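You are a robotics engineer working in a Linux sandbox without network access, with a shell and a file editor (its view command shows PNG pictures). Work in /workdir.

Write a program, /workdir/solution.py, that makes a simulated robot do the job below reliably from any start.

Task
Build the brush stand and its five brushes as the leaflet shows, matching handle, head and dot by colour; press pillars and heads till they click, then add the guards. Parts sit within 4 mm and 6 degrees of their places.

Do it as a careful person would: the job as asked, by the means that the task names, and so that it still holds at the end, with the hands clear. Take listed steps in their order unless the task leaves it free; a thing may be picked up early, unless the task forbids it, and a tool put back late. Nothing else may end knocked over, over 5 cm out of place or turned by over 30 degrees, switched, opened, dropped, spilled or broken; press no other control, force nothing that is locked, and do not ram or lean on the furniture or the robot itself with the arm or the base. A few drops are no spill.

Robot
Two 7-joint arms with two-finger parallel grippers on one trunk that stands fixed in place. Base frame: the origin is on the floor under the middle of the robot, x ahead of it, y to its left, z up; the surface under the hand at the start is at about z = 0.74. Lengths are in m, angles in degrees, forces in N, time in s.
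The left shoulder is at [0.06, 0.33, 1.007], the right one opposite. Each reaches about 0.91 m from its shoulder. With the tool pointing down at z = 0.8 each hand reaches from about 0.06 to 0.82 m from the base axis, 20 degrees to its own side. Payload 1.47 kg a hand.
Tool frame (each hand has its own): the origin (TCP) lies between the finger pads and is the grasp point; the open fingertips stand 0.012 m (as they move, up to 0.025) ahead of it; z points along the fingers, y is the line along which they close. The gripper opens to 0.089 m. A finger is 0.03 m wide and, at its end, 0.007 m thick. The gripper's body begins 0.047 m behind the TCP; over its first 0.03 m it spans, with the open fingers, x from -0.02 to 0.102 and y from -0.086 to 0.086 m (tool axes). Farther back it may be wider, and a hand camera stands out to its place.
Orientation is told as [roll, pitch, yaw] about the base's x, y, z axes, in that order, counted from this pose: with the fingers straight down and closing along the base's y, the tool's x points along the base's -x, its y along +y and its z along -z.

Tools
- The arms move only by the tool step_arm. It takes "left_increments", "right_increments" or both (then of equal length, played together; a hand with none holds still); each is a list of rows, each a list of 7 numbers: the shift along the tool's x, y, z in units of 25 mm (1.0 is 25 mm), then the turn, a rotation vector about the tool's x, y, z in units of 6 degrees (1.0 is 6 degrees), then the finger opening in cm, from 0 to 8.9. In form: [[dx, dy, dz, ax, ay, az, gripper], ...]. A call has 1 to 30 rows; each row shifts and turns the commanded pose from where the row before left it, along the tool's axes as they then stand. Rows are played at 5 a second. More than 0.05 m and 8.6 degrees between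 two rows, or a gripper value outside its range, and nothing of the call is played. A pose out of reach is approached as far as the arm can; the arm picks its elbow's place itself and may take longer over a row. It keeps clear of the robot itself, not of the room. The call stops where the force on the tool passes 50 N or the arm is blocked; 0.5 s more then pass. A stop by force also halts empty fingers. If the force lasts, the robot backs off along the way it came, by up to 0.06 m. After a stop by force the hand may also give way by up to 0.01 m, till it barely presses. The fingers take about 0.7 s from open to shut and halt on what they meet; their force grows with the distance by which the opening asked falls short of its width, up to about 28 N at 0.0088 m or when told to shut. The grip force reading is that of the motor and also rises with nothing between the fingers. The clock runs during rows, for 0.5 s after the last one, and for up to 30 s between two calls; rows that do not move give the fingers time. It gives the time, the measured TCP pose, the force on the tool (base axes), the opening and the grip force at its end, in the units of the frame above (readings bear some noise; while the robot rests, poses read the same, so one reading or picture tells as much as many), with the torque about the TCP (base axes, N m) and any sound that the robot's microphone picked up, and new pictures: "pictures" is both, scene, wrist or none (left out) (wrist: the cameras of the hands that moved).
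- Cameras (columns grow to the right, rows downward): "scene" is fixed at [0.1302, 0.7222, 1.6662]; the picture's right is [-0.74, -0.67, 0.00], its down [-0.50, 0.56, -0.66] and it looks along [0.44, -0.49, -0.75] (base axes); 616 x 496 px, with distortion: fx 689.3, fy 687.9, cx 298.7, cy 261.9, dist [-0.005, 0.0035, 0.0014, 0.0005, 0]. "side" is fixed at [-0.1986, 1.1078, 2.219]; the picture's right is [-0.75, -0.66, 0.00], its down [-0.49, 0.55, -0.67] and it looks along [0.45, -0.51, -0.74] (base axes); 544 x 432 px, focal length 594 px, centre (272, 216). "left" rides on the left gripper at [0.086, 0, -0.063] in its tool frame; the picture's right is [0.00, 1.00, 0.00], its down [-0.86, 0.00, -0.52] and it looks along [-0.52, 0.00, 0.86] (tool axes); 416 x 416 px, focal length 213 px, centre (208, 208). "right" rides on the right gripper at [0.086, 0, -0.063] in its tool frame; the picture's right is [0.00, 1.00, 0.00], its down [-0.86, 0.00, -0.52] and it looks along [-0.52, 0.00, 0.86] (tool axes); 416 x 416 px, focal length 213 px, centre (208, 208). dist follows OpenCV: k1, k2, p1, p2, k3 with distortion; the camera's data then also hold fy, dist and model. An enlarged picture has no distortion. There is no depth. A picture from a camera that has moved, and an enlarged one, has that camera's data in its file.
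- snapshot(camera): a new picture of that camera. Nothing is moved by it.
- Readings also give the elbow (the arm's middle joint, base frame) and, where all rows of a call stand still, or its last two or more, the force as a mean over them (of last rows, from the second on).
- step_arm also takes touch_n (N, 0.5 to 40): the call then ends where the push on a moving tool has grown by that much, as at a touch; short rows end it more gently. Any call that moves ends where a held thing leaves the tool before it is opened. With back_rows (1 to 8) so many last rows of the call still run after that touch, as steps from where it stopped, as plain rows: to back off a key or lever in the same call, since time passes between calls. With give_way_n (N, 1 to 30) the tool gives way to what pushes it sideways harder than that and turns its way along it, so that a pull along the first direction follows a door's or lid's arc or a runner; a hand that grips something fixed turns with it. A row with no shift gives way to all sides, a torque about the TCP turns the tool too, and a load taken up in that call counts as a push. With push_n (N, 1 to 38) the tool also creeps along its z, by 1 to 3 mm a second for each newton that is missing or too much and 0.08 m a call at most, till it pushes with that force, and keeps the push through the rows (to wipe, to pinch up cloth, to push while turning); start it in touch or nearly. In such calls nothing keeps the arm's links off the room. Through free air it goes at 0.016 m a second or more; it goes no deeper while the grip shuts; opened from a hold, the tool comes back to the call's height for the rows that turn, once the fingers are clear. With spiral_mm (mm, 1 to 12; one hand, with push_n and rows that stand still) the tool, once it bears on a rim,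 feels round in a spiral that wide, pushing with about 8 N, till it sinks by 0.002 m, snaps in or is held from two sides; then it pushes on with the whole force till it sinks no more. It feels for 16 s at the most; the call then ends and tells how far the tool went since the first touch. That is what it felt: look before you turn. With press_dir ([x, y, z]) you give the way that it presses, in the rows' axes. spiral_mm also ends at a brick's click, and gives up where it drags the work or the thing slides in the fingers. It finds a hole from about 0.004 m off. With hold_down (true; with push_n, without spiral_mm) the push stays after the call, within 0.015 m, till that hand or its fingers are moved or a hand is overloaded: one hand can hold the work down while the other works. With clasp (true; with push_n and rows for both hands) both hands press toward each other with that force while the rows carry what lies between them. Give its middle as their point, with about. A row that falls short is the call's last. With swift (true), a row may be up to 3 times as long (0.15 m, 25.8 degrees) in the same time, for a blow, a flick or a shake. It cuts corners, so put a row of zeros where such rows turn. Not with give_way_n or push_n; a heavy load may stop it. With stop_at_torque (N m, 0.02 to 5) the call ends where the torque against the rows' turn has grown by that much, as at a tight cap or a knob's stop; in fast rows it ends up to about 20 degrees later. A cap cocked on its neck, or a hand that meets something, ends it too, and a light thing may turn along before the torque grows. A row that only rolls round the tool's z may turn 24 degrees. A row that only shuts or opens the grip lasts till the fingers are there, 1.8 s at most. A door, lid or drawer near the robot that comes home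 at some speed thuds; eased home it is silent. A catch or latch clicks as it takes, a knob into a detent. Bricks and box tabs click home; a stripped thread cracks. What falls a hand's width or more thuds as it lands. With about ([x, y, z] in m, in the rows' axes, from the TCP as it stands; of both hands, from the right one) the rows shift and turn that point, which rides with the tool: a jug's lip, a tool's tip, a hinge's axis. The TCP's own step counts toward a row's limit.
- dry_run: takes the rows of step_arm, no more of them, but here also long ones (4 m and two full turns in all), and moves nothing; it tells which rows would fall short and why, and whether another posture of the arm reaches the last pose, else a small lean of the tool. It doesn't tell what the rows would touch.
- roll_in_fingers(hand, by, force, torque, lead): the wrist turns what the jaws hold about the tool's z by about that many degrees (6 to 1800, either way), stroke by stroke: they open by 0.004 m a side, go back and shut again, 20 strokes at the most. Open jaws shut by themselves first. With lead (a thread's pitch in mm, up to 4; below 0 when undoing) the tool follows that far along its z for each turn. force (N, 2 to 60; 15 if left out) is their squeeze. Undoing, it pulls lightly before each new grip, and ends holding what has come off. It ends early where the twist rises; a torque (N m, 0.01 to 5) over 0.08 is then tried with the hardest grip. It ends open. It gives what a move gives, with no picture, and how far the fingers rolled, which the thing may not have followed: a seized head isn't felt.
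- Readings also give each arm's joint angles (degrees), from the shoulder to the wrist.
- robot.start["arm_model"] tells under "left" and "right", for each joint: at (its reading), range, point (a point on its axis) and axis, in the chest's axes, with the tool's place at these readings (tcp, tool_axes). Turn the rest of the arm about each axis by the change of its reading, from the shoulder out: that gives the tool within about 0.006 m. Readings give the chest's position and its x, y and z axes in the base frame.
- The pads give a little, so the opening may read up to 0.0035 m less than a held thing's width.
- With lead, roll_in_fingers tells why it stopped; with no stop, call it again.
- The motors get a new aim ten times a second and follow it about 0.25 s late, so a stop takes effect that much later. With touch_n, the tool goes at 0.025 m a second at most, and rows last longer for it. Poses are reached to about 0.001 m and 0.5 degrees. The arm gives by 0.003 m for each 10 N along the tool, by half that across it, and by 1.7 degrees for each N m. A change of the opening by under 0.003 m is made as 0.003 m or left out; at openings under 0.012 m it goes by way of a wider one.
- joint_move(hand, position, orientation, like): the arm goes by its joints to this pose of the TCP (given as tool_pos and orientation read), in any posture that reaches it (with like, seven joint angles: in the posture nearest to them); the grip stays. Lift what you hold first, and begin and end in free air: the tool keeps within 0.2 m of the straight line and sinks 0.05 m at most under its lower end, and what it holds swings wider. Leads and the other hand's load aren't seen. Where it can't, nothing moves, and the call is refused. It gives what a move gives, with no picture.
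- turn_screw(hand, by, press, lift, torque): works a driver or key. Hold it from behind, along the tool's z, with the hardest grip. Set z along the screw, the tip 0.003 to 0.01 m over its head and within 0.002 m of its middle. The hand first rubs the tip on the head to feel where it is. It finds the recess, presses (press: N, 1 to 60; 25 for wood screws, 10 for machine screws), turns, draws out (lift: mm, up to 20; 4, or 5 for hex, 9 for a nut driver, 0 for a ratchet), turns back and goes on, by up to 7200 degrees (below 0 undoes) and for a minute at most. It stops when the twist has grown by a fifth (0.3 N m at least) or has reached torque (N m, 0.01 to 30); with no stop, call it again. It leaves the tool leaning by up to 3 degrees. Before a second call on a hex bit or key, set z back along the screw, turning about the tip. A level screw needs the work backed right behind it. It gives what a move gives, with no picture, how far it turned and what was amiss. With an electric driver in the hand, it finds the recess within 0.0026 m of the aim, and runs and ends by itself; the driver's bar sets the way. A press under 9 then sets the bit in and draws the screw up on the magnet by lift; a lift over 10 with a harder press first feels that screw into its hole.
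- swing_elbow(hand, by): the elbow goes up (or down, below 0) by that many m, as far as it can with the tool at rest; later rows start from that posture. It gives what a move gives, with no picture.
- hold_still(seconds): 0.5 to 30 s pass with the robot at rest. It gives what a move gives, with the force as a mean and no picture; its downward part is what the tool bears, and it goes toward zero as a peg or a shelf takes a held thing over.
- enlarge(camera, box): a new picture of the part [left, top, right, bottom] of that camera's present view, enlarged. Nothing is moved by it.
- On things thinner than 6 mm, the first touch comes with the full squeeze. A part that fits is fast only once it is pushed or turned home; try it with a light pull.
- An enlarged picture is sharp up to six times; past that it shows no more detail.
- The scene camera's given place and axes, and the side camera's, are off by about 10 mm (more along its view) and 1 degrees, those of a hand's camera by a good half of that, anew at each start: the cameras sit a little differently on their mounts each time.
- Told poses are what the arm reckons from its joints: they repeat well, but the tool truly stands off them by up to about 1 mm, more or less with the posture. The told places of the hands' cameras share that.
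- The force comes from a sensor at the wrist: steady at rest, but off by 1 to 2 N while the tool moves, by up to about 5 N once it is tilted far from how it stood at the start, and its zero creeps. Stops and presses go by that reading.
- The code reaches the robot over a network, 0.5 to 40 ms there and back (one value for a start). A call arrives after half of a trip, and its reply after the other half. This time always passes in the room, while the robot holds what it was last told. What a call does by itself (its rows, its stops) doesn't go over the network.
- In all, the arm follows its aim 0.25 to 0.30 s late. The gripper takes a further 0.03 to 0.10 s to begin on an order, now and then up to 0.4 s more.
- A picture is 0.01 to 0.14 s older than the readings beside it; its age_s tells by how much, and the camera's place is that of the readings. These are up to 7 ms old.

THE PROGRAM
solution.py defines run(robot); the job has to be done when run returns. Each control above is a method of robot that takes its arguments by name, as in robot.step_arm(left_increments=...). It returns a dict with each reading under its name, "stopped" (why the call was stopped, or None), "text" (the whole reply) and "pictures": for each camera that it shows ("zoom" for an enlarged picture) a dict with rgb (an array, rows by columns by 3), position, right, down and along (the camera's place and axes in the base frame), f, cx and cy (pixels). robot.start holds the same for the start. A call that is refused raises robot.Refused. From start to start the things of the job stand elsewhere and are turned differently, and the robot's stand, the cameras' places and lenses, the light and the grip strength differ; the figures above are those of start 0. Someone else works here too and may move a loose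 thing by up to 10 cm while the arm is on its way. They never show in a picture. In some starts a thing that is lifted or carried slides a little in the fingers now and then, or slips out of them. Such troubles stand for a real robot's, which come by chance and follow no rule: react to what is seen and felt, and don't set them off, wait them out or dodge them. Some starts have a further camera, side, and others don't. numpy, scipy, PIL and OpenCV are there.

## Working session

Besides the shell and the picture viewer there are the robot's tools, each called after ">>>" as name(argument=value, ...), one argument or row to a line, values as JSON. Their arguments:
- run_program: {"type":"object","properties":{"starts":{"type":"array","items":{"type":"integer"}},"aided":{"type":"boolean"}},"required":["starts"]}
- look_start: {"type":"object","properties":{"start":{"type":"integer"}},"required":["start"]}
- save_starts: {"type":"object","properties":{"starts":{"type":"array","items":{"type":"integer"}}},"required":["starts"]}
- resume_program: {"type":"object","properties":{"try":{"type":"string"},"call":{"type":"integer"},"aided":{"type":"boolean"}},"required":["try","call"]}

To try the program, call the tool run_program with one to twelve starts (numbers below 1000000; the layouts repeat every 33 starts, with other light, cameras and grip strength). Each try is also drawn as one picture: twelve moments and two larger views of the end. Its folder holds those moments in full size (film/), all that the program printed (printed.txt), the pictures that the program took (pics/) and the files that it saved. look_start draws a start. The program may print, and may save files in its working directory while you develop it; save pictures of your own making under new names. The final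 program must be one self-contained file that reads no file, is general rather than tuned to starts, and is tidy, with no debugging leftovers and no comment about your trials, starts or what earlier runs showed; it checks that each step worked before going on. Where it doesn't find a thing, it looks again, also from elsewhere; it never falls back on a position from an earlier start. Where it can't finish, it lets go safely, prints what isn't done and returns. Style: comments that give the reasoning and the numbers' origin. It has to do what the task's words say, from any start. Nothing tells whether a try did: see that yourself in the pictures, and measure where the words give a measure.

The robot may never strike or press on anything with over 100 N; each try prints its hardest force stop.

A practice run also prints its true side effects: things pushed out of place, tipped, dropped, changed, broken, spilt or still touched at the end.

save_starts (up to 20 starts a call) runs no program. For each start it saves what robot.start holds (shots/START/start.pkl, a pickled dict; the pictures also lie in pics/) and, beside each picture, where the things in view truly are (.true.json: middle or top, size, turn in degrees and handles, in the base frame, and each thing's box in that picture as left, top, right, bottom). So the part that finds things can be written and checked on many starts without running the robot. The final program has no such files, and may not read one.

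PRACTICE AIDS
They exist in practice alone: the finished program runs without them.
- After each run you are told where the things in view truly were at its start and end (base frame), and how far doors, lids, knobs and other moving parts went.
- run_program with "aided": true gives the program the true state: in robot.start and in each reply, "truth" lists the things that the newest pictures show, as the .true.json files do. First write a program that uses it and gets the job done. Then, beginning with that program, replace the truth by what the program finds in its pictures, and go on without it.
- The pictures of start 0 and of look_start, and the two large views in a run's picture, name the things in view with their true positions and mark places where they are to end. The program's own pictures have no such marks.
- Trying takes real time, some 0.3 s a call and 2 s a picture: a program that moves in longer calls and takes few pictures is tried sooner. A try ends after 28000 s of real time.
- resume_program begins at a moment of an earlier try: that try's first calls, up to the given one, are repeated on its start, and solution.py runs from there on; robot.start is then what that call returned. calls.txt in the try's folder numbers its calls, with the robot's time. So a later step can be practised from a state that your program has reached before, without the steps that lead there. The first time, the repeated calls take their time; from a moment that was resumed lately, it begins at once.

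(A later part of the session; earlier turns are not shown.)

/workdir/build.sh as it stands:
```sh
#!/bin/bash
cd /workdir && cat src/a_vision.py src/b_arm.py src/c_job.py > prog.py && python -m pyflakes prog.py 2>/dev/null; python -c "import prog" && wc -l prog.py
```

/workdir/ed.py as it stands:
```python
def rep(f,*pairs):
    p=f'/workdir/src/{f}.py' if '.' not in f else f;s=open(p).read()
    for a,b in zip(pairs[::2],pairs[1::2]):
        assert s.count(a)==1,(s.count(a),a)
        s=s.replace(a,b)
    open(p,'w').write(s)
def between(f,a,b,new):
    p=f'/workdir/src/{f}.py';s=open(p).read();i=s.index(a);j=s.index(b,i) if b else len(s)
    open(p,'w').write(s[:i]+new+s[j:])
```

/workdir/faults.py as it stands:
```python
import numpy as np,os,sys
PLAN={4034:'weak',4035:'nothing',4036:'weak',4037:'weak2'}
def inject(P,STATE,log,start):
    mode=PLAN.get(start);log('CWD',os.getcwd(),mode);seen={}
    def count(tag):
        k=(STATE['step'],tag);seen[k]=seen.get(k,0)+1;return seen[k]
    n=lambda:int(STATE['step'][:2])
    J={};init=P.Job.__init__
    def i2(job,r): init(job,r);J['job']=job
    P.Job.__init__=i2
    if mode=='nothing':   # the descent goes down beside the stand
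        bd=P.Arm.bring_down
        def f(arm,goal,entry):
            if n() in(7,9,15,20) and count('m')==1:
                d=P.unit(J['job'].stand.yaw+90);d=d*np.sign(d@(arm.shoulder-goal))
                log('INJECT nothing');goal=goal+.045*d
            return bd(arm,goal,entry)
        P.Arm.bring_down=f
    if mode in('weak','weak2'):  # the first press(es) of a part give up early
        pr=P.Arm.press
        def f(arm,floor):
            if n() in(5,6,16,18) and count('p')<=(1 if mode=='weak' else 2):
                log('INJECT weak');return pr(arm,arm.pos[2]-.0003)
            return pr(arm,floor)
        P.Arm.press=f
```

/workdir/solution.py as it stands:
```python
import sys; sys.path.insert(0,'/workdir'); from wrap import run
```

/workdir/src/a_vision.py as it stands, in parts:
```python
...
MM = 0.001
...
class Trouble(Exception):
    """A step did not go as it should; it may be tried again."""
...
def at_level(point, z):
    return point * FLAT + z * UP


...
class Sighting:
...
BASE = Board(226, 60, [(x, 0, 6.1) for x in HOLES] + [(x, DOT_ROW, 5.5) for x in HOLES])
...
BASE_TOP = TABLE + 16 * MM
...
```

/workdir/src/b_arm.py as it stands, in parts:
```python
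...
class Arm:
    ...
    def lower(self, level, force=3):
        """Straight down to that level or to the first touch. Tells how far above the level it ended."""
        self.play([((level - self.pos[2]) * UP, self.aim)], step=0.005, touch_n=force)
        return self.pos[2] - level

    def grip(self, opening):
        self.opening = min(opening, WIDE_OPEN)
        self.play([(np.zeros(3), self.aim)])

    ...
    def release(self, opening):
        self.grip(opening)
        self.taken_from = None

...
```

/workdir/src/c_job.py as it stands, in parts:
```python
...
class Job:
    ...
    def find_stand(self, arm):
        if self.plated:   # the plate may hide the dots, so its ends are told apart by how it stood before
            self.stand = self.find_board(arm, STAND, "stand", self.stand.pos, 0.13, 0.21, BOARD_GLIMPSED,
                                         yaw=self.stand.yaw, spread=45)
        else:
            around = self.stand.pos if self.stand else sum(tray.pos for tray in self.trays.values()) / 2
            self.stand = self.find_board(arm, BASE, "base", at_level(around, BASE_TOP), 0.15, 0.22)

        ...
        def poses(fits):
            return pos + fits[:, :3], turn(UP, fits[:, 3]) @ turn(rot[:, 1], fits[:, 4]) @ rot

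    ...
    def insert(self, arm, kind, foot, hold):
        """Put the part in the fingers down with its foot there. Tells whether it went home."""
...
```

```bash
cd /workdir && L=runs/024_start4035/log.txt; n=$(grep -n "left the tool" $L | head -1 | cut -d: -f1); sed -n "$((n-7)),$((n+8))p" $L | cut -c1-175; echo; grep -h -A1 " grip .* w 0.0\(6\|59\)" runs/02[0134]_start*/log.txt | grep set_base | awk '{print $9,$10,$11,$15,$17}' | sort -k2 -n | awk '{printf "%s | ",$0} NR%4==0{print ""}' | cut -c1-170; echo; grep -h "^PLACE\|^LEAN" runs/02[0134]_start*/log.txt | grep -A1 PLACE | grep LEAN | sort -k2 -n | uniq -c | tr '\n' ' '; grep -B3 -A1 "HELDPLATE" runs/023_start3209/log.txt | cut -c1-150
```

```text
   63 settle l 126.4 [0.5432, 0.1389, 0.8071] [0.0, 0.0, 133.9] F [0.2, 0.5, 0.4] w 0.0888  
   64 settle l 127.3 [0.5435, 0.1389, 0.8074] [0.0, 0.0, 133.9] F [0.4, 0.6, 0.4] w 0.0888  
   65 settle l 128.3 [0.5437, 0.1396, 0.8063] [0.0, 0.0, 133.9] F [0.3, 0.3, 1.2] w 0.0888  
   66 lower l 130.7 [0.5435, 0.1395, 0.7649] [0.0, 0.0, 133.9] F [0.6, 0.4, 0.2] w 0.0888  
  lowered -0.1
   67 grip l 131.8 [0.5443, 0.1405, 0.7653] [-0.1, -0.1, 134.1] F [0.3, 2.7, 0.8] w 0.0601  
   68 set_base l 133.1 [0.5429, 0.119, 0.7869] [-0.1, 0.0, 134.0] F [0.1, 1.1, 1.0] w 0.054  
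   69 lower l 133.8 [0.5422, 0.119, 0.7843] [-0.1, 0.1, 134.0] F [0.4, 0.2, 0.1] w 0.0 stopped in row 1 (left hand): the held thing left the tool; the commanded pose is now th
  lowered 22.3
   70 grip l 135.5 [0.5423, 0.1191, 0.7845] [-0.1, 0.1, 134.0] F [0.4, 0.2, 0.2] w 0.0848  
   71 travel l 138.7 [0.4418, 0.1186, 1.0201] [0.0, 20.2, -179.8] F [0.7, 0.1, 0.5] w 0.0848  
  LOOK 019_04base_find_board call 73
FIT find_board BASE 0.77 [0.5408 0.1175 0.756 ] 133.5 d [-2.1 -1.5  0. ] vs truth -1.2 -1.5 -0.0 yaw -0.5 tilt 0 
STEP 05pillars t 139.7
   74 travel l 143.8 [0.6005, 0.2805, 1.03] [0.1, 20.2, -179.9] F [0.2, 0.2, 0.2] w 0.0848  
   75 unfold l 146.0 [0.5997, 0.2806, 1.03] [0.3, 20.1, -179.8] F [0.2, 0.5, 0.3] w 0.0848  

0.1, -113.4] F w  | 0.2, -113.3] F w  | 0.0, -111.3] F w  | 0.0, -111.3] F w  | 
-0.2, -111.2] F w  | 0.1, -111.0] F w  | -0.1, -107.5] F w  | -0.2, -107.4] F w  | 
-0.1, -107.1] F w  | 0.1, -106.9] F w  | -0.1, -103.4] F w  | -0.1, -93.6] F w  | 
-0.4, -89.7] F w  | 0.0, -87.1] F w  | 0.0, 70.5] F w  | 0.1, 70.7] F w  | 
0.0, 70.9] F w  | 0.0, 79.5] F w  | 0.0, 79.9] F w  | 13.8, 80.3] F w  | 
0.1, 84.4] F w  | 10.0, 91.2] F w  | 0.1, 91.3] F w  | -0.1, 91.9] F w  | 
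0.1, 97.9] F w  | 0.1, 99.4] F w  | -0.1, 99.6] F w  | 0.1, 99.8] F w  | 
20.0, 101.6] F w stopped | -0.5, 117.9] F w  | -0.3, 118.2] F w  | 0.0, 121.5] F w  | 
0.0, 123.0] F w  | -0.2, 123.3] F w  | 0.1, 124.2] F w  | -0.2, 129.1] F w  | 
-0.2, 129.3] F w  | -0.2, 129.3] F w  | -0.3, 129.6] F w  | -0.2, 129.8] F w  | 
0.0, 132.3] F w  | -0.1, 133.3] F w  | -0.2, 133.8] F w  | 0.1, 133.9] F w  | 
0.0, 134.0] F w  | 0.0, 134.4] F w  | -0.1, 136.9] F w  | 0.0, 137.0] F w  | 

     47 LEAN 0       1 LEAN 10       1 LEAN 14       1 LEAN 20    150 take_plate l 231.4 [0.7487, 0.2898, 0.7909] [0.2, -0.1, 96.5] F [0.3, 0.4, 0.2] w 0.0319  
   151 travel l 235.6 [0.5025, 0.0073, 0.8521] [0.3, 0.0, 66.8] F [-0.3, -0.2, -0.1] w 0.0319  
  LOOK 032_07plate_fit_plate call 153
HELDPLATE [0.3 0.2 5.4] [-0.  -0.1  0.1] vs truth -0.2 1.3 -1.5 yaw -0.5 tilt 2
FIT fit_plate BASE 0.64 [ 0.5742 -0.0237  0.756 ] -113.3 d [-0.4 -0.2  0. ] vs truth 0.2 0.3 -0.0 yaw -0.3 tilt 0 
```

```bash
cd /workdir && cat > tmp/e3.py <<'EOF'
import sys; sys.path.insert(0,'/workdir')
from ed import rep
rep('c_job',
'''        finally:
            self.stand = Sighting(at_level(arm.pos, BASE_TOP), self.stand.yaw + twist)
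            arm.lower(pos[2] - 3 * MM, force=8)   # more than its weight, 6 N, which comes off the hand first
            arm.release(BASE.width + 0.025)
        self.find_stand(arm)
''','''        finally:
            if arm.width > BASE.width - 2 * MM:   # else it has slipped out; from 20 mm it lands flat
                arm.lower(pos[2] - 3 * MM, force=8)   # more than its weight, 6 N, which comes off the hand first
            arm.release(BASE.width + 0.025)
            self.stand.pos = at_level(arm.pos, BASE_TOP)
            self.find_stand(arm)
''')
EOF
python tmp/e3.py && ./build.sh && sed -i 's/^PLAN=.*/PLAN={}/' faults.py; grep -h "^PLACE" runs/02[0134]_start*/log.txt | grep -c "array(\[0., 0., 0.\]), np.float64(0.0)"; grep -h "^PLACE" runs/02[0134]_start*/log.txt | wc -l
```

```text
1162 prog.py
1
50
```

>>> run_program(
  starts=[4035,4036,4037],
  aided=true,
)

```text
start 4035: the program ran to its end; ended at 757 s after 531 calls; force stops 0; side effects: none; picture: runs/025_start4035/film.png
truly, at the start (base frame, m): brush stand base middle [0.544, 0.14, 0.752], turned 134.0 degrees; holder plate middle [0.687, 0.426, 0.756], turned -95.0 degrees; pink brush handle middle [0.539, 0.439, 0.788], turned -95.0 degrees; clear brush guard middle [0.639, -0.034, 0.764], turned -93.0 degrees; teal brush handle middle [0.53, 0.335, 0.788], turned -95.0 degrees; clear brush guard middle [0.636, -0.086, 0.764], turned -93.0 degrees; yellow brush handle middle [0.548, 0.543, 0.788], turned -95.0 degrees; clear brush guard middle [0.634, -0.138, 0.764], turned -93.0 degrees; purple brush handle middle [0.535, 0.387, 0.788], turned -95.0 degrees; clear brush guard middle [0.631, -0.19, 0.764], turned -93.0 degrees; orange brush handle middle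 [0.544, 0.491, 0.788], turned -95.0 degrees; clear brush guard middle [0.628, -0.242, 0.764], turned -93.0 degrees; stand pillar middle [0.614, 0.472, 0.766], turned -95.0 degrees; stand pillar middle [0.607, 0.393, 0.766], turned -95.0 degrees; pink blending brush head middle [0.541, -0.185, 0.767], turned -93.0 degrees; teal flat top brush head middle [0.549, -0.03, 0.762], turned -93.0 degrees
truly, at the end (base frame, m): brush stand base middle [0.542, 0.12, 0.752], turned 134.0 degrees; holder plate middle [0.542, 0.12, 0.795], turned -46.0 degrees; pink brush handle middle [0.593, 0.067, 0.792], turned -133.0 degrees; clear brush guard middle [0.567, 0.093, 0.858], turned -155.0 degrees; teal brush handle middle [0.567, 0.093, 0.792], turned -121.0 degrees; clear brush guard middle [0.491, 0.172, 0.857], turned -21.0 degrees; yellow brush handle middle [0.542, 0.12, 0.792], turned -142.0 degrees; clear brush guard middle [0.592, 0.066, 0.858], turned -120.0 degrees; purple brush handle middle [0.516, 0.147, 0.792], turned -124.0 degrees; clear brush guard middle [0.516, 0.147, 0.858], turned -11.0 degrees; orange brush handle middle [0.49, 0.173, 0.792], turned -133.0 degrees; clear brush guard middle [0.541, 0.119, 0.857], turned -107.0 degrees; stand pillar middle [0.472, 0.192, 0.779], turned -127.0 degrees; stand pillar middle [0.611, 0.048, 0.779], turned -129.0 degrees; pink blending brush head middle [0.593, 0.067, 0.851], turned -116.0 degrees; teal flat top brush head middle [0.567, 0.093, 0.846], turned -135.0 degrees
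20guards the guard is not where it was seen
The brush stand is built.

start 4036: the program ran to its end; ended at 737 s after 518 calls; force stops 0; side effects: none; picture: runs/025_start4036/film.png
truly, at the start (base frame, m): brush stand base middle [0.655, -0.06, 0.752], turned -21.0 degrees; holder plate middle [0.8, 0.318, 0.756], turned -79.0 degrees; pink brush handle middle [0.655, 0.29, 0.788], turned -79.0 degrees; clear brush guard middle [0.717, -0.182, 0.764], turned -89.0 degrees; teal brush handle middle [0.675, 0.188, 0.788], turned -79.0 degrees; clear brush guard middle [0.718, -0.234, 0.764], turned -89.0 degrees; yellow brush handle middle [0.635, 0.392, 0.788], turned -79.0 degrees; clear brush guard middle [0.719, -0.286, 0.764], turned -89.0 degrees; purple brush handle middle [0.665, 0.239, 0.788], turned -79.0 degrees; clear brush guard middle [0.72, -0.338, 0.764], turned -89.0 degrees; orange brush handle middle [0.645, 0.341, 0.788], turned -79.0 degrees; clear brush guard middle [0.722, -0.39, 0.764], turned -89.0 degrees; stand pillar middle [0.718, 0.343, 0.766], turned -79.0 degrees; stand pillar middle [0.733, 0.264, 0.766], turned -79.0 degrees; pink blending brush head middle [0.631, -0.34, 0.767], turned -89.0 degrees; teal flat top brush head middle [0.627, -0.184, 0.762], turned -89.0 degrees
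truly, at the end (base frame, m): brush stand base middle [0.593, -0.012, 0.752], turned -101.0 degrees; holder plate middle [0.593, -0.012, 0.795], turned -100.0 degrees; pink brush handle middle [0.607, 0.061, 0.792], turned -102.0 degrees; clear brush guard middle [0.592, -0.011, 0.857], turned -61.0 degrees; teal brush handle middle [0.599, 0.024, 0.792], turned -96.0 degrees; clear brush guard middle [0.598, 0.024, 0.857], turned -54.0 degrees; yellow brush handle middle [0.593, -0.011, 0.792], turned -116.0 degrees; clear brush guard middle [0.606, 0.061, 0.857], turned -52.0 degrees; purple brush handle middle [0.587, -0.048, 0.792], turned -107.0 degrees; clear brush guard middle [0.586, -0.048, 0.857], turned -45.0 degrees; orange brush handle middle [0.58, -0.084, 0.792], turned -118.0 degrees; clear brush guard middle [0.58, -0.084, 0.858], turned -44.0 degrees; stand pillar middle [0.575, -0.11, 0.779], turned -120.0 degrees; stand pillar middle [0.611, 0.087, 0.779], turned -98.0 degrees; pink blending brush head middle [0.607, 0.061, 0.851], turned -47.0 degrees; teal flat top brush head middle [0.599, 0.024, 0.846], turned -60.0 degrees
The brush stand is built.

start 4037: the program ran to its end; ended at 739 s after 525 calls; force stops 0; side effects: none; picture: runs/025_start4037/film.png
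truly, at the start (base frame, m): brush stand base middle [0.739, -0.004, 0.752], turned 147.0 degrees; holder plate middle [0.782, 0.264, 0.756], turned -102.0 degrees; pink brush handle middle [0.638, 0.295, 0.788], turned -102.0 degrees; clear brush guard middle [0.71, -0.173, 0.764], turned -93.0 degrees; teal brush handle middle [0.616, 0.193, 0.788], turned -102.0 degrees; clear brush guard middle [0.707, -0.225, 0.764], turned -93.0 degrees; yellow brush handle middle [0.66, 0.397, 0.788], turned -102.0 degrees; clear brush guard middle [0.704, -0.277, 0.764], turned -93.0 degrees; purple brush handle middle [0.627, 0.244, 0.788], turned -102.0 degrees; clear brush guard middle [0.701, -0.329, 0.764], turned -93.0 degrees; orange brush handle middle [0.649, 0.346, 0.788], turned -102.0 degrees; clear brush guard middle [0.699, -0.38, 0.764], turned -93.0 degrees; stand pillar middle [0.716, 0.319, 0.766], turned -102.0 degrees; stand pillar middle [0.7, 0.241, 0.766], turned -102.0 degrees; pink blending brush head middle [0.612, -0.324, 0.767], turned -93.0 degrees; teal flat top brush head middle [0.62, -0.168, 0.762], turned -93.0 degrees
truly, at the end (base frame, m): brush stand base middle [0.569, 0.005, 0.752], turned 87.0 degrees; holder plate middle [0.569, 0.006, 0.795], turned -93.0 degrees; pink brush handle middle [0.565, -0.069, 0.792], turned -138.0 degrees; clear brush guard middle [0.569, 0.005, 0.857], turned -108.0 degrees; teal brush handle middle [0.567, -0.031, 0.792], turned -122.0 degrees; clear brush guard middle [0.57, 0.042, 0.857], turned -52.0 degrees; yellow brush handle middle [0.569, 0.006, 0.792], turned -152.0 degrees; clear brush guard middle [0.572, 0.079, 0.857], turned -49.0 degrees; purple brush handle middle [0.571, 0.042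, 0.792], turned -122.0 degrees; clear brush guard middle [0.566, -0.031, 0.857], turned -56.0 degrees; orange brush handle middle [0.573, 0.079, 0.792], turned -131.0 degrees; clear brush guard middle [0.565, -0.069, 0.858], turned -32.0 degrees; stand pillar middle [0.574, 0.105, 0.779], turned -125.0 degrees; stand pillar middle [0.564, -0.095, 0.779], turned -137.0 degrees; pink blending brush head middle [0.565, -0.069, 0.851], turned -47.0 degrees; teal flat top brush head middle [0.567, -0.031, 0.846], turned -57.0 degrees
The brush stand is built.
```

```bash
cd /workdir && cat > faults.py <<'EOF'
import numpy as np,os,sys
PLAN={6001:'base',6002:'pillar',6003:'guard'}
def inject(P,STATE,log,start):
    mode=PLAN.get(start);log('CWD',os.getcwd(),mode);done=[]
    if not mode: return
    mv=P.Arm.move
    def f(arm,*poses,**k):
        who=sys._getframe(1).f_code.co_name;step=STATE['step']
        hit={'base':who=='set_base','pillar':who=='travel' and step[:2]=='06' and arm.taken_from,'guard':who=='take_part' and step[:2]=='22'}[mode]
        if hit and not done:
            done.append(1);log('INJECT drop')
            if mode=='guard': mv(arm,*poses,**k)
            else: mv(arm,poses[0],((poses[0][0]*2+poses[1][0])/3,poses[0][1]),**k)
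            arm.grip(arm.width+.012);arm.grip(0);raise P.Trouble('emulated slip')
        return mv(arm,*poses,**k)
    P.Arm.move=f
EOF
```

```text
(no output)
```

>>> run_program(
  starts=[6001,6002,6003],
  aided=true,
)

```text
start 6001: the program ran to its end; ended at 792 s after 554 calls; force stops 0; side effects: none; picture: runs/026_start6001/film.png
truly, at the start (base frame, m): brush stand base middle [0.649, -0.062, 0.752], turned -57.0 degrees; holder plate middle [0.801, 0.265, 0.756], turned -84.0 degrees; pink brush handle middle [0.654, 0.251, 0.788], turned -84.0 degrees; clear brush guard middle [0.726, -0.242, 0.764], turned -92.0 degrees; teal brush handle middle [0.664, 0.148, 0.788], turned -84.0 degrees; clear brush guard middle [0.724, -0.294, 0.764], turned -92.0 degrees; yellow brush handle middle [0.643, 0.355, 0.788], turned -84.0 degrees; clear brush guard middle [0.722, -0.346, 0.764], turned -92.0 degrees; purple brush handle middle [0.659, 0.199, 0.788], turned -84.0 degrees; clear brush guard middle [0.72, -0.398, 0.764], turned -92.0 degrees; orange brush handle middle [0.648, 0.303, 0.788], turned -84.0 degrees; clear brush guard middle [0.718, -0.45, 0.764], turned -92.0 degrees; stand pillar middle [0.721, 0.298, 0.766], turned -84.0 degrees; stand pillar middle [0.729, 0.218, 0.766], turned -84.0 degrees; pink blending brush head middle [0.63, -0.394, 0.767], turned -92.0 degrees; teal flat top brush head middle [0.636, -0.238, 0.762], turned -92.0 degrees
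truly, at the end (base frame, m): brush stand base middle [0.62, -0.031, 0.752], turned -108.0 degrees; holder plate middle [0.62, -0.031, 0.795], turned -108.0 degrees; pink brush handle middle [0.642, 0.039, 0.792], turned -102.0 degrees; clear brush guard middle [0.62, -0.031, 0.857], turned -67.0 degrees; teal brush handle middle [0.631, 0.004, 0.792], turned -95.0 degrees; clear brush guard middle [0.641, 0.039, 0.857], turned -63.0 degrees; yellow brush handle middle [0.621, -0.031, 0.792], turned -115.0 degrees; clear brush guard middle [0.63, 0.003, 0.857], turned -56.0 degrees; purple brush handle middle [0.609, -0.066, 0.792], turned -108.0 degrees; clear brush guard middle [0.609, -0.066, 0.857], turned -51.0 degrees; orange brush handle middle [0.598, -0.102, 0.792], turned -121.0 degrees; clear brush guard middle [0.597, -0.103, 0.857], turned -49.0 degrees; stand pillar middle [0.589, -0.126, 0.779], turned -122.0 degrees; stand pillar middle [0.651, 0.064, 0.779], turned -100.0 degrees; pink blending brush head middle [0.642, 0.039, 0.851], turned -53.0 degrees; teal flat top brush head middle [0.631, 0.004, 0.846], turned -67.0 degrees
04base emulated slip
The brush stand is built.

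start 6002: the program ran to its end; ended at 257 s after 146 calls; force stops 0; side effects: none; picture: runs/026_start6002/film.png
truly, at the start (base frame, m): brush stand base middle [0.699, 0.072, 0.752], turned -147.0 degrees; holder plate middle [0.842, 0.376, 0.756], turned -88.0 degrees; pink brush handle middle [0.695, 0.371, 0.788], turned -88.0 degrees; clear brush guard middle [0.751, -0.138, 0.764], turned -83.0 degrees; teal brush handle middle [0.698, 0.267, 0.788], turned -88.0 degrees; clear brush guard middle [0.757, -0.19, 0.764], turned -83.0 degrees; yellow brush handle middle [0.691, 0.475, 0.788], turned -88.0 degrees; clear brush guard middle [0.763, -0.241, 0.764], turned -83.0 degrees; purple brush handle middle [0.696, 0.319, 0.788], turned -88.0 degrees; clear brush guard middle [0.769, -0.293, 0.764], turned -83.0 degrees; orange brush handle middle [0.693, 0.423, 0.788], turned -88.0 degrees; clear brush guard middle [0.774, -0.345, 0.764], turned -83.0 degrees; stand pillar middle [0.765, 0.413, 0.766], turned -88.0 degrees; stand pillar middle [0.768, 0.333, 0.766], turned -88.0 degrees; pink blending brush head middle [0.679, -0.303, 0.767], turned -83.0 degrees; teal flat top brush head middle [0.661, -0.148, 0.762], turned -83.0 degrees
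truly, at the end (base frame, m): brush stand base middle [0.628, 0.022, 0.752], turned -86.0 degrees; holder plate middle [0.842, 0.376, 0.756], turned -88.0 degrees; pink brush handle middle [0.695, 0.371, 0.788], turned -88.0 degrees; clear brush guard middle [0.751, -0.138, 0.764], turned -83.0 degrees; teal brush handle middle [0.698, 0.267, 0.788], turned -88.0 degrees; clear brush guard middle [0.757, -0.19, 0.764], turned -83.0 degrees; yellow brush handle middle [0.691, 0.475, 0.788], turned -88.0 degrees; clear brush guard middle [0.763, -0.241, 0.764], turned -83.0 degrees; purple brush handle middle [0.696, 0.319, 0.788], turned -88.0 degrees; clear brush guard middle [0.769, -0.293, 0.764], turned -83.0 degrees; orange brush handle middle [0.693, 0.423, 0.788], turned -88.0 degrees; clear brush guard middle [0.774, -0.345, 0.764], turned -83.0 degrees; stand pillar middle [0.721, 0.278, 0.752], turned -177.0 degrees; stand pillar middle [0.622, 0.122, 0.779], turned -108.0 degrees; pink blending brush head middle [0.679, -0.303, 0.767], turned -83.0 degrees; teal flat top brush head middle [0.661, -0.148, 0.762], turned -83.0 degrees
06pillars emulated slip
06pillars the pillar is not where it was seen
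06pillars the pillar is not where it was seen
06pillars the pillar is not where it was seen
Not done: the pillars and all that comes after; the pillar is not where it was seen.

start 6003: the program ran to its end; ended at 798 s after 546 calls; force stops 0; side effects: none; picture: runs/026_start6003/film.png
truly, at the start (base frame, m): brush stand base middle [0.527, -0.075, 0.752], turned -74.0 degrees; holder plate middle [0.756, 0.208, 0.756], turned -98.0 degrees; pink brush handle middle [0.609, 0.229, 0.788], turned -98.0 degrees; clear brush guard middle [0.648, -0.259, 0.764], turned -89.0 degrees; teal brush handle middle [0.594, 0.126, 0.788], turned -98.0 degrees; clear brush guard middle [0.648, -0.311, 0.764], turned -89.0 degrees; yellow brush handle middle [0.624, 0.332, 0.788], turned -98.0 degrees; clear brush guard middle [0.649, -0.363, 0.764], turned -89.0 degrees; purple brush handle middle [0.602, 0.178, 0.788], turned -98.0 degrees; clear brush guard middle [0.65, -0.415, 0.764], turned -89.0 degrees; orange brush handle middle [0.617, 0.281, 0.788], turned -98.0 degrees; clear brush guard middle [0.65, -0.467, 0.764], turned -89.0 degrees; stand pillar middle [0.686, 0.258, 0.766], turned -98.0 degrees; stand pillar middle [0.675, 0.179, 0.766], turned -98.0 degrees; pink blending brush head middle [0.56, -0.417, 0.767], turned -89.0 degrees; teal flat top brush head middle [0.558, -0.261, 0.762], turned -89.0 degrees
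truly, at the end (base frame, m): brush stand base middle [0.515, -0.054, 0.752], turned -94.0 degrees; holder plate middle [0.515, -0.055, 0.795], turned -93.0 degrees; pink brush handle middle [0.519, 0.019, 0.792], turned -120.0 degrees; clear brush guard middle [0.519, 0.019, 0.858], turned -99.0 degrees; teal brush handle middle [0.518, -0.018, 0.792], turned -117.0 degrees; clear brush guard middle [0.517, -0.019, 0.857], turned -42.0 degrees; yellow brush handle middle [0.514, -0.054, 0.792], turned -139.0 degrees; clear brush guard middle [0.514, -0.055, 0.857], turned -40.0 degrees; purple brush handle middle [0.513, -0.092, 0.792], turned -121.0 degrees; clear brush guard middle [0.512, -0.092, 0.857], turned -33.0 degrees; orange brush handle middle [0.51, -0.128, 0.792], turned -137.0 degrees; clear brush guard middle [0.51, -0.129, 0.857], turned -27.0 degrees; stand pillar middle [0.508, -0.154, 0.779], turned -139.0 degrees; stand pillar middle [0.521, 0.045, 0.779], turned -116.0 degrees; pink blending brush head middle [0.519, 0.019, 0.851], turned -31.0 degrees; teal flat top brush head middle [0.518, -0.018, 0.846], turned -50.0 degrees
22guards emulated slip
24guards the guard is not where it was seen
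The brush stand is built.
```

```bash
cd /workdir && sed -i 's/^PLAN=.*/PLAN={}/' faults.py && ./build.sh && cp prog.py solution.py && python -m pyflakes solution.py; grep -n -i "open(\|pickle\|import \|truth\|start [0-9]\|trial\|debug" solution.py; sed -n '/    def confirm/,/    def learn_camera/p;/    def snap/,/    # -* the whole/p' solution.py
```

```text
1162 prog.py
6:import itertools
7:from dataclasses import dataclass
8:from functools import partial
10:import cv2
11:import numpy as np
12:from scipy.optimize import least_squares, linear_sum_assignment
13:from scipy.spatial.transform import Rotation
    def confirm(self, arm, name, sits):
        """See that a part just let go sits in its place: from where the hand is or else, as the
        stand may have been moved meanwhile, from high up."""
        if not sits(arm.look):
            try:
                self.find_stand(arm)
                if not sits(arm.overlook):
                    raise Trouble(f"the {name} did not stay in its place")
            except Trouble as trouble:   # to do the step over would set a second part on the first
                raise Unfinished(trouble) from None

    def learn_camera(self, arm):
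    def snap(self, arm, kind, foot, short):
        """Press home a part that rests `short` above its seat. Tells whether it clicked."""
        usual = (foot + grip_offset(kind, arm.rot))[2]
        arm.press(usual - SLIDE)
        if not arm.clicked and short < kind.entry - 2 * MM:
            # It is on its peg, so it has slid in the fingers. With their tips on its shoulder it cannot.
            higher = usual + kind.shoulder + 2 * MM - kind.tips
            arm.regrip(kind.width + LOOSE, higher + short)
            arm.press(higher - SLIDE)
            if not arm.clicked:
                arm.regrip(kind.width + LOOSE, usual + short)
        return arm.clicked

    def insert(self, arm, kind, foot, hold):
        """Put the part in the fingers down with its foot there. Tells whether it went home."""
        short = arm.bring_down(foot - arm.rot @ hold, kind.entry)
        if kind.shoulder and short < np.inf:
            return self.snap(arm, kind, foot, short)
        if not HOME < short < kind.entry - 0.015:
            return short < HOME
        # It is well in, but caught on a rim. Let loose, it centres itself and drops.
        arm.grip(kind.width + LOOSE)
        view = arm.look(foot + (kind.height - 0.015) * UP, 0.045)
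        heights = lattice(span(MM, MM), span(MM, MM), np.arange(0, short + 2 * MM, 0.5 * MM))
        seen = kind.shape.fit([view], foot, heights, free=between_fingers(arm))
        if seen.pos[2] - foot[2] < HOME:
            return True
        arm.lower(seen.pos[2] - (arm.rot @ hold)[2])
        arm.grip(0)
        return False

    def fit_part(self, arm, kind, x, tint):
        def seat():
            return at_level(self.stand.point(x * MM), kind.seat)

        def sits(look):
            seen = kind.shape.near([look(*kind.framed(seat()))], seat(), 8 * MM, tint)
            return seen.score > PART_SEEN and apart(seen.pos, seat()) < TOLERANCE

        self.use(arm)
        foot, side = self.find_part(arm, kind, tint)
        taking, fitting = self.plan_grip(arm, kind, foot, side, seat())
        self.misled.append(foot)
        hold = self.take_part(arm, kind, foot, taking, tint)
        self.emptied.append(self.misled.pop())
        for nudge in (0, 0, MM, -MM):   # along the line of sight, where the pictures tell least
            # From 25 mm above the entry, the camera sees the target past the part in the fingers.
            arm.travel(seat() + (kind.entry + 0.025) * UP - fitting @ hold, fitting, level=CLEAR - (fitting @ hold)[2])
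            hold = self.see_held_part(arm, kind, hold)
            target = self.see_target(arm, kind, seat(), hold)
            if target.score < TARGET_SEEN:
                self.find_stand(arm)
                continue
            self.stand.pos = self.stand.pos + (target.pos - seat()) * FLAT
            if self.insert(arm, kind, seat() + nudge * arm.rot[:, 0] * FLAT, hold):
                break
        else:
            raise Trouble(f"the {kind.name} does not go into its place")
        arm.release(kind.width + LOOSE)
        arm.rise(arm.pos[2] + kind.height - kind.tips + 0.02)
        self.confirm(arm, kind.name, sits)

    # ------------------------------------------------------------ the whole
python3.13: No module named pyflakes
```

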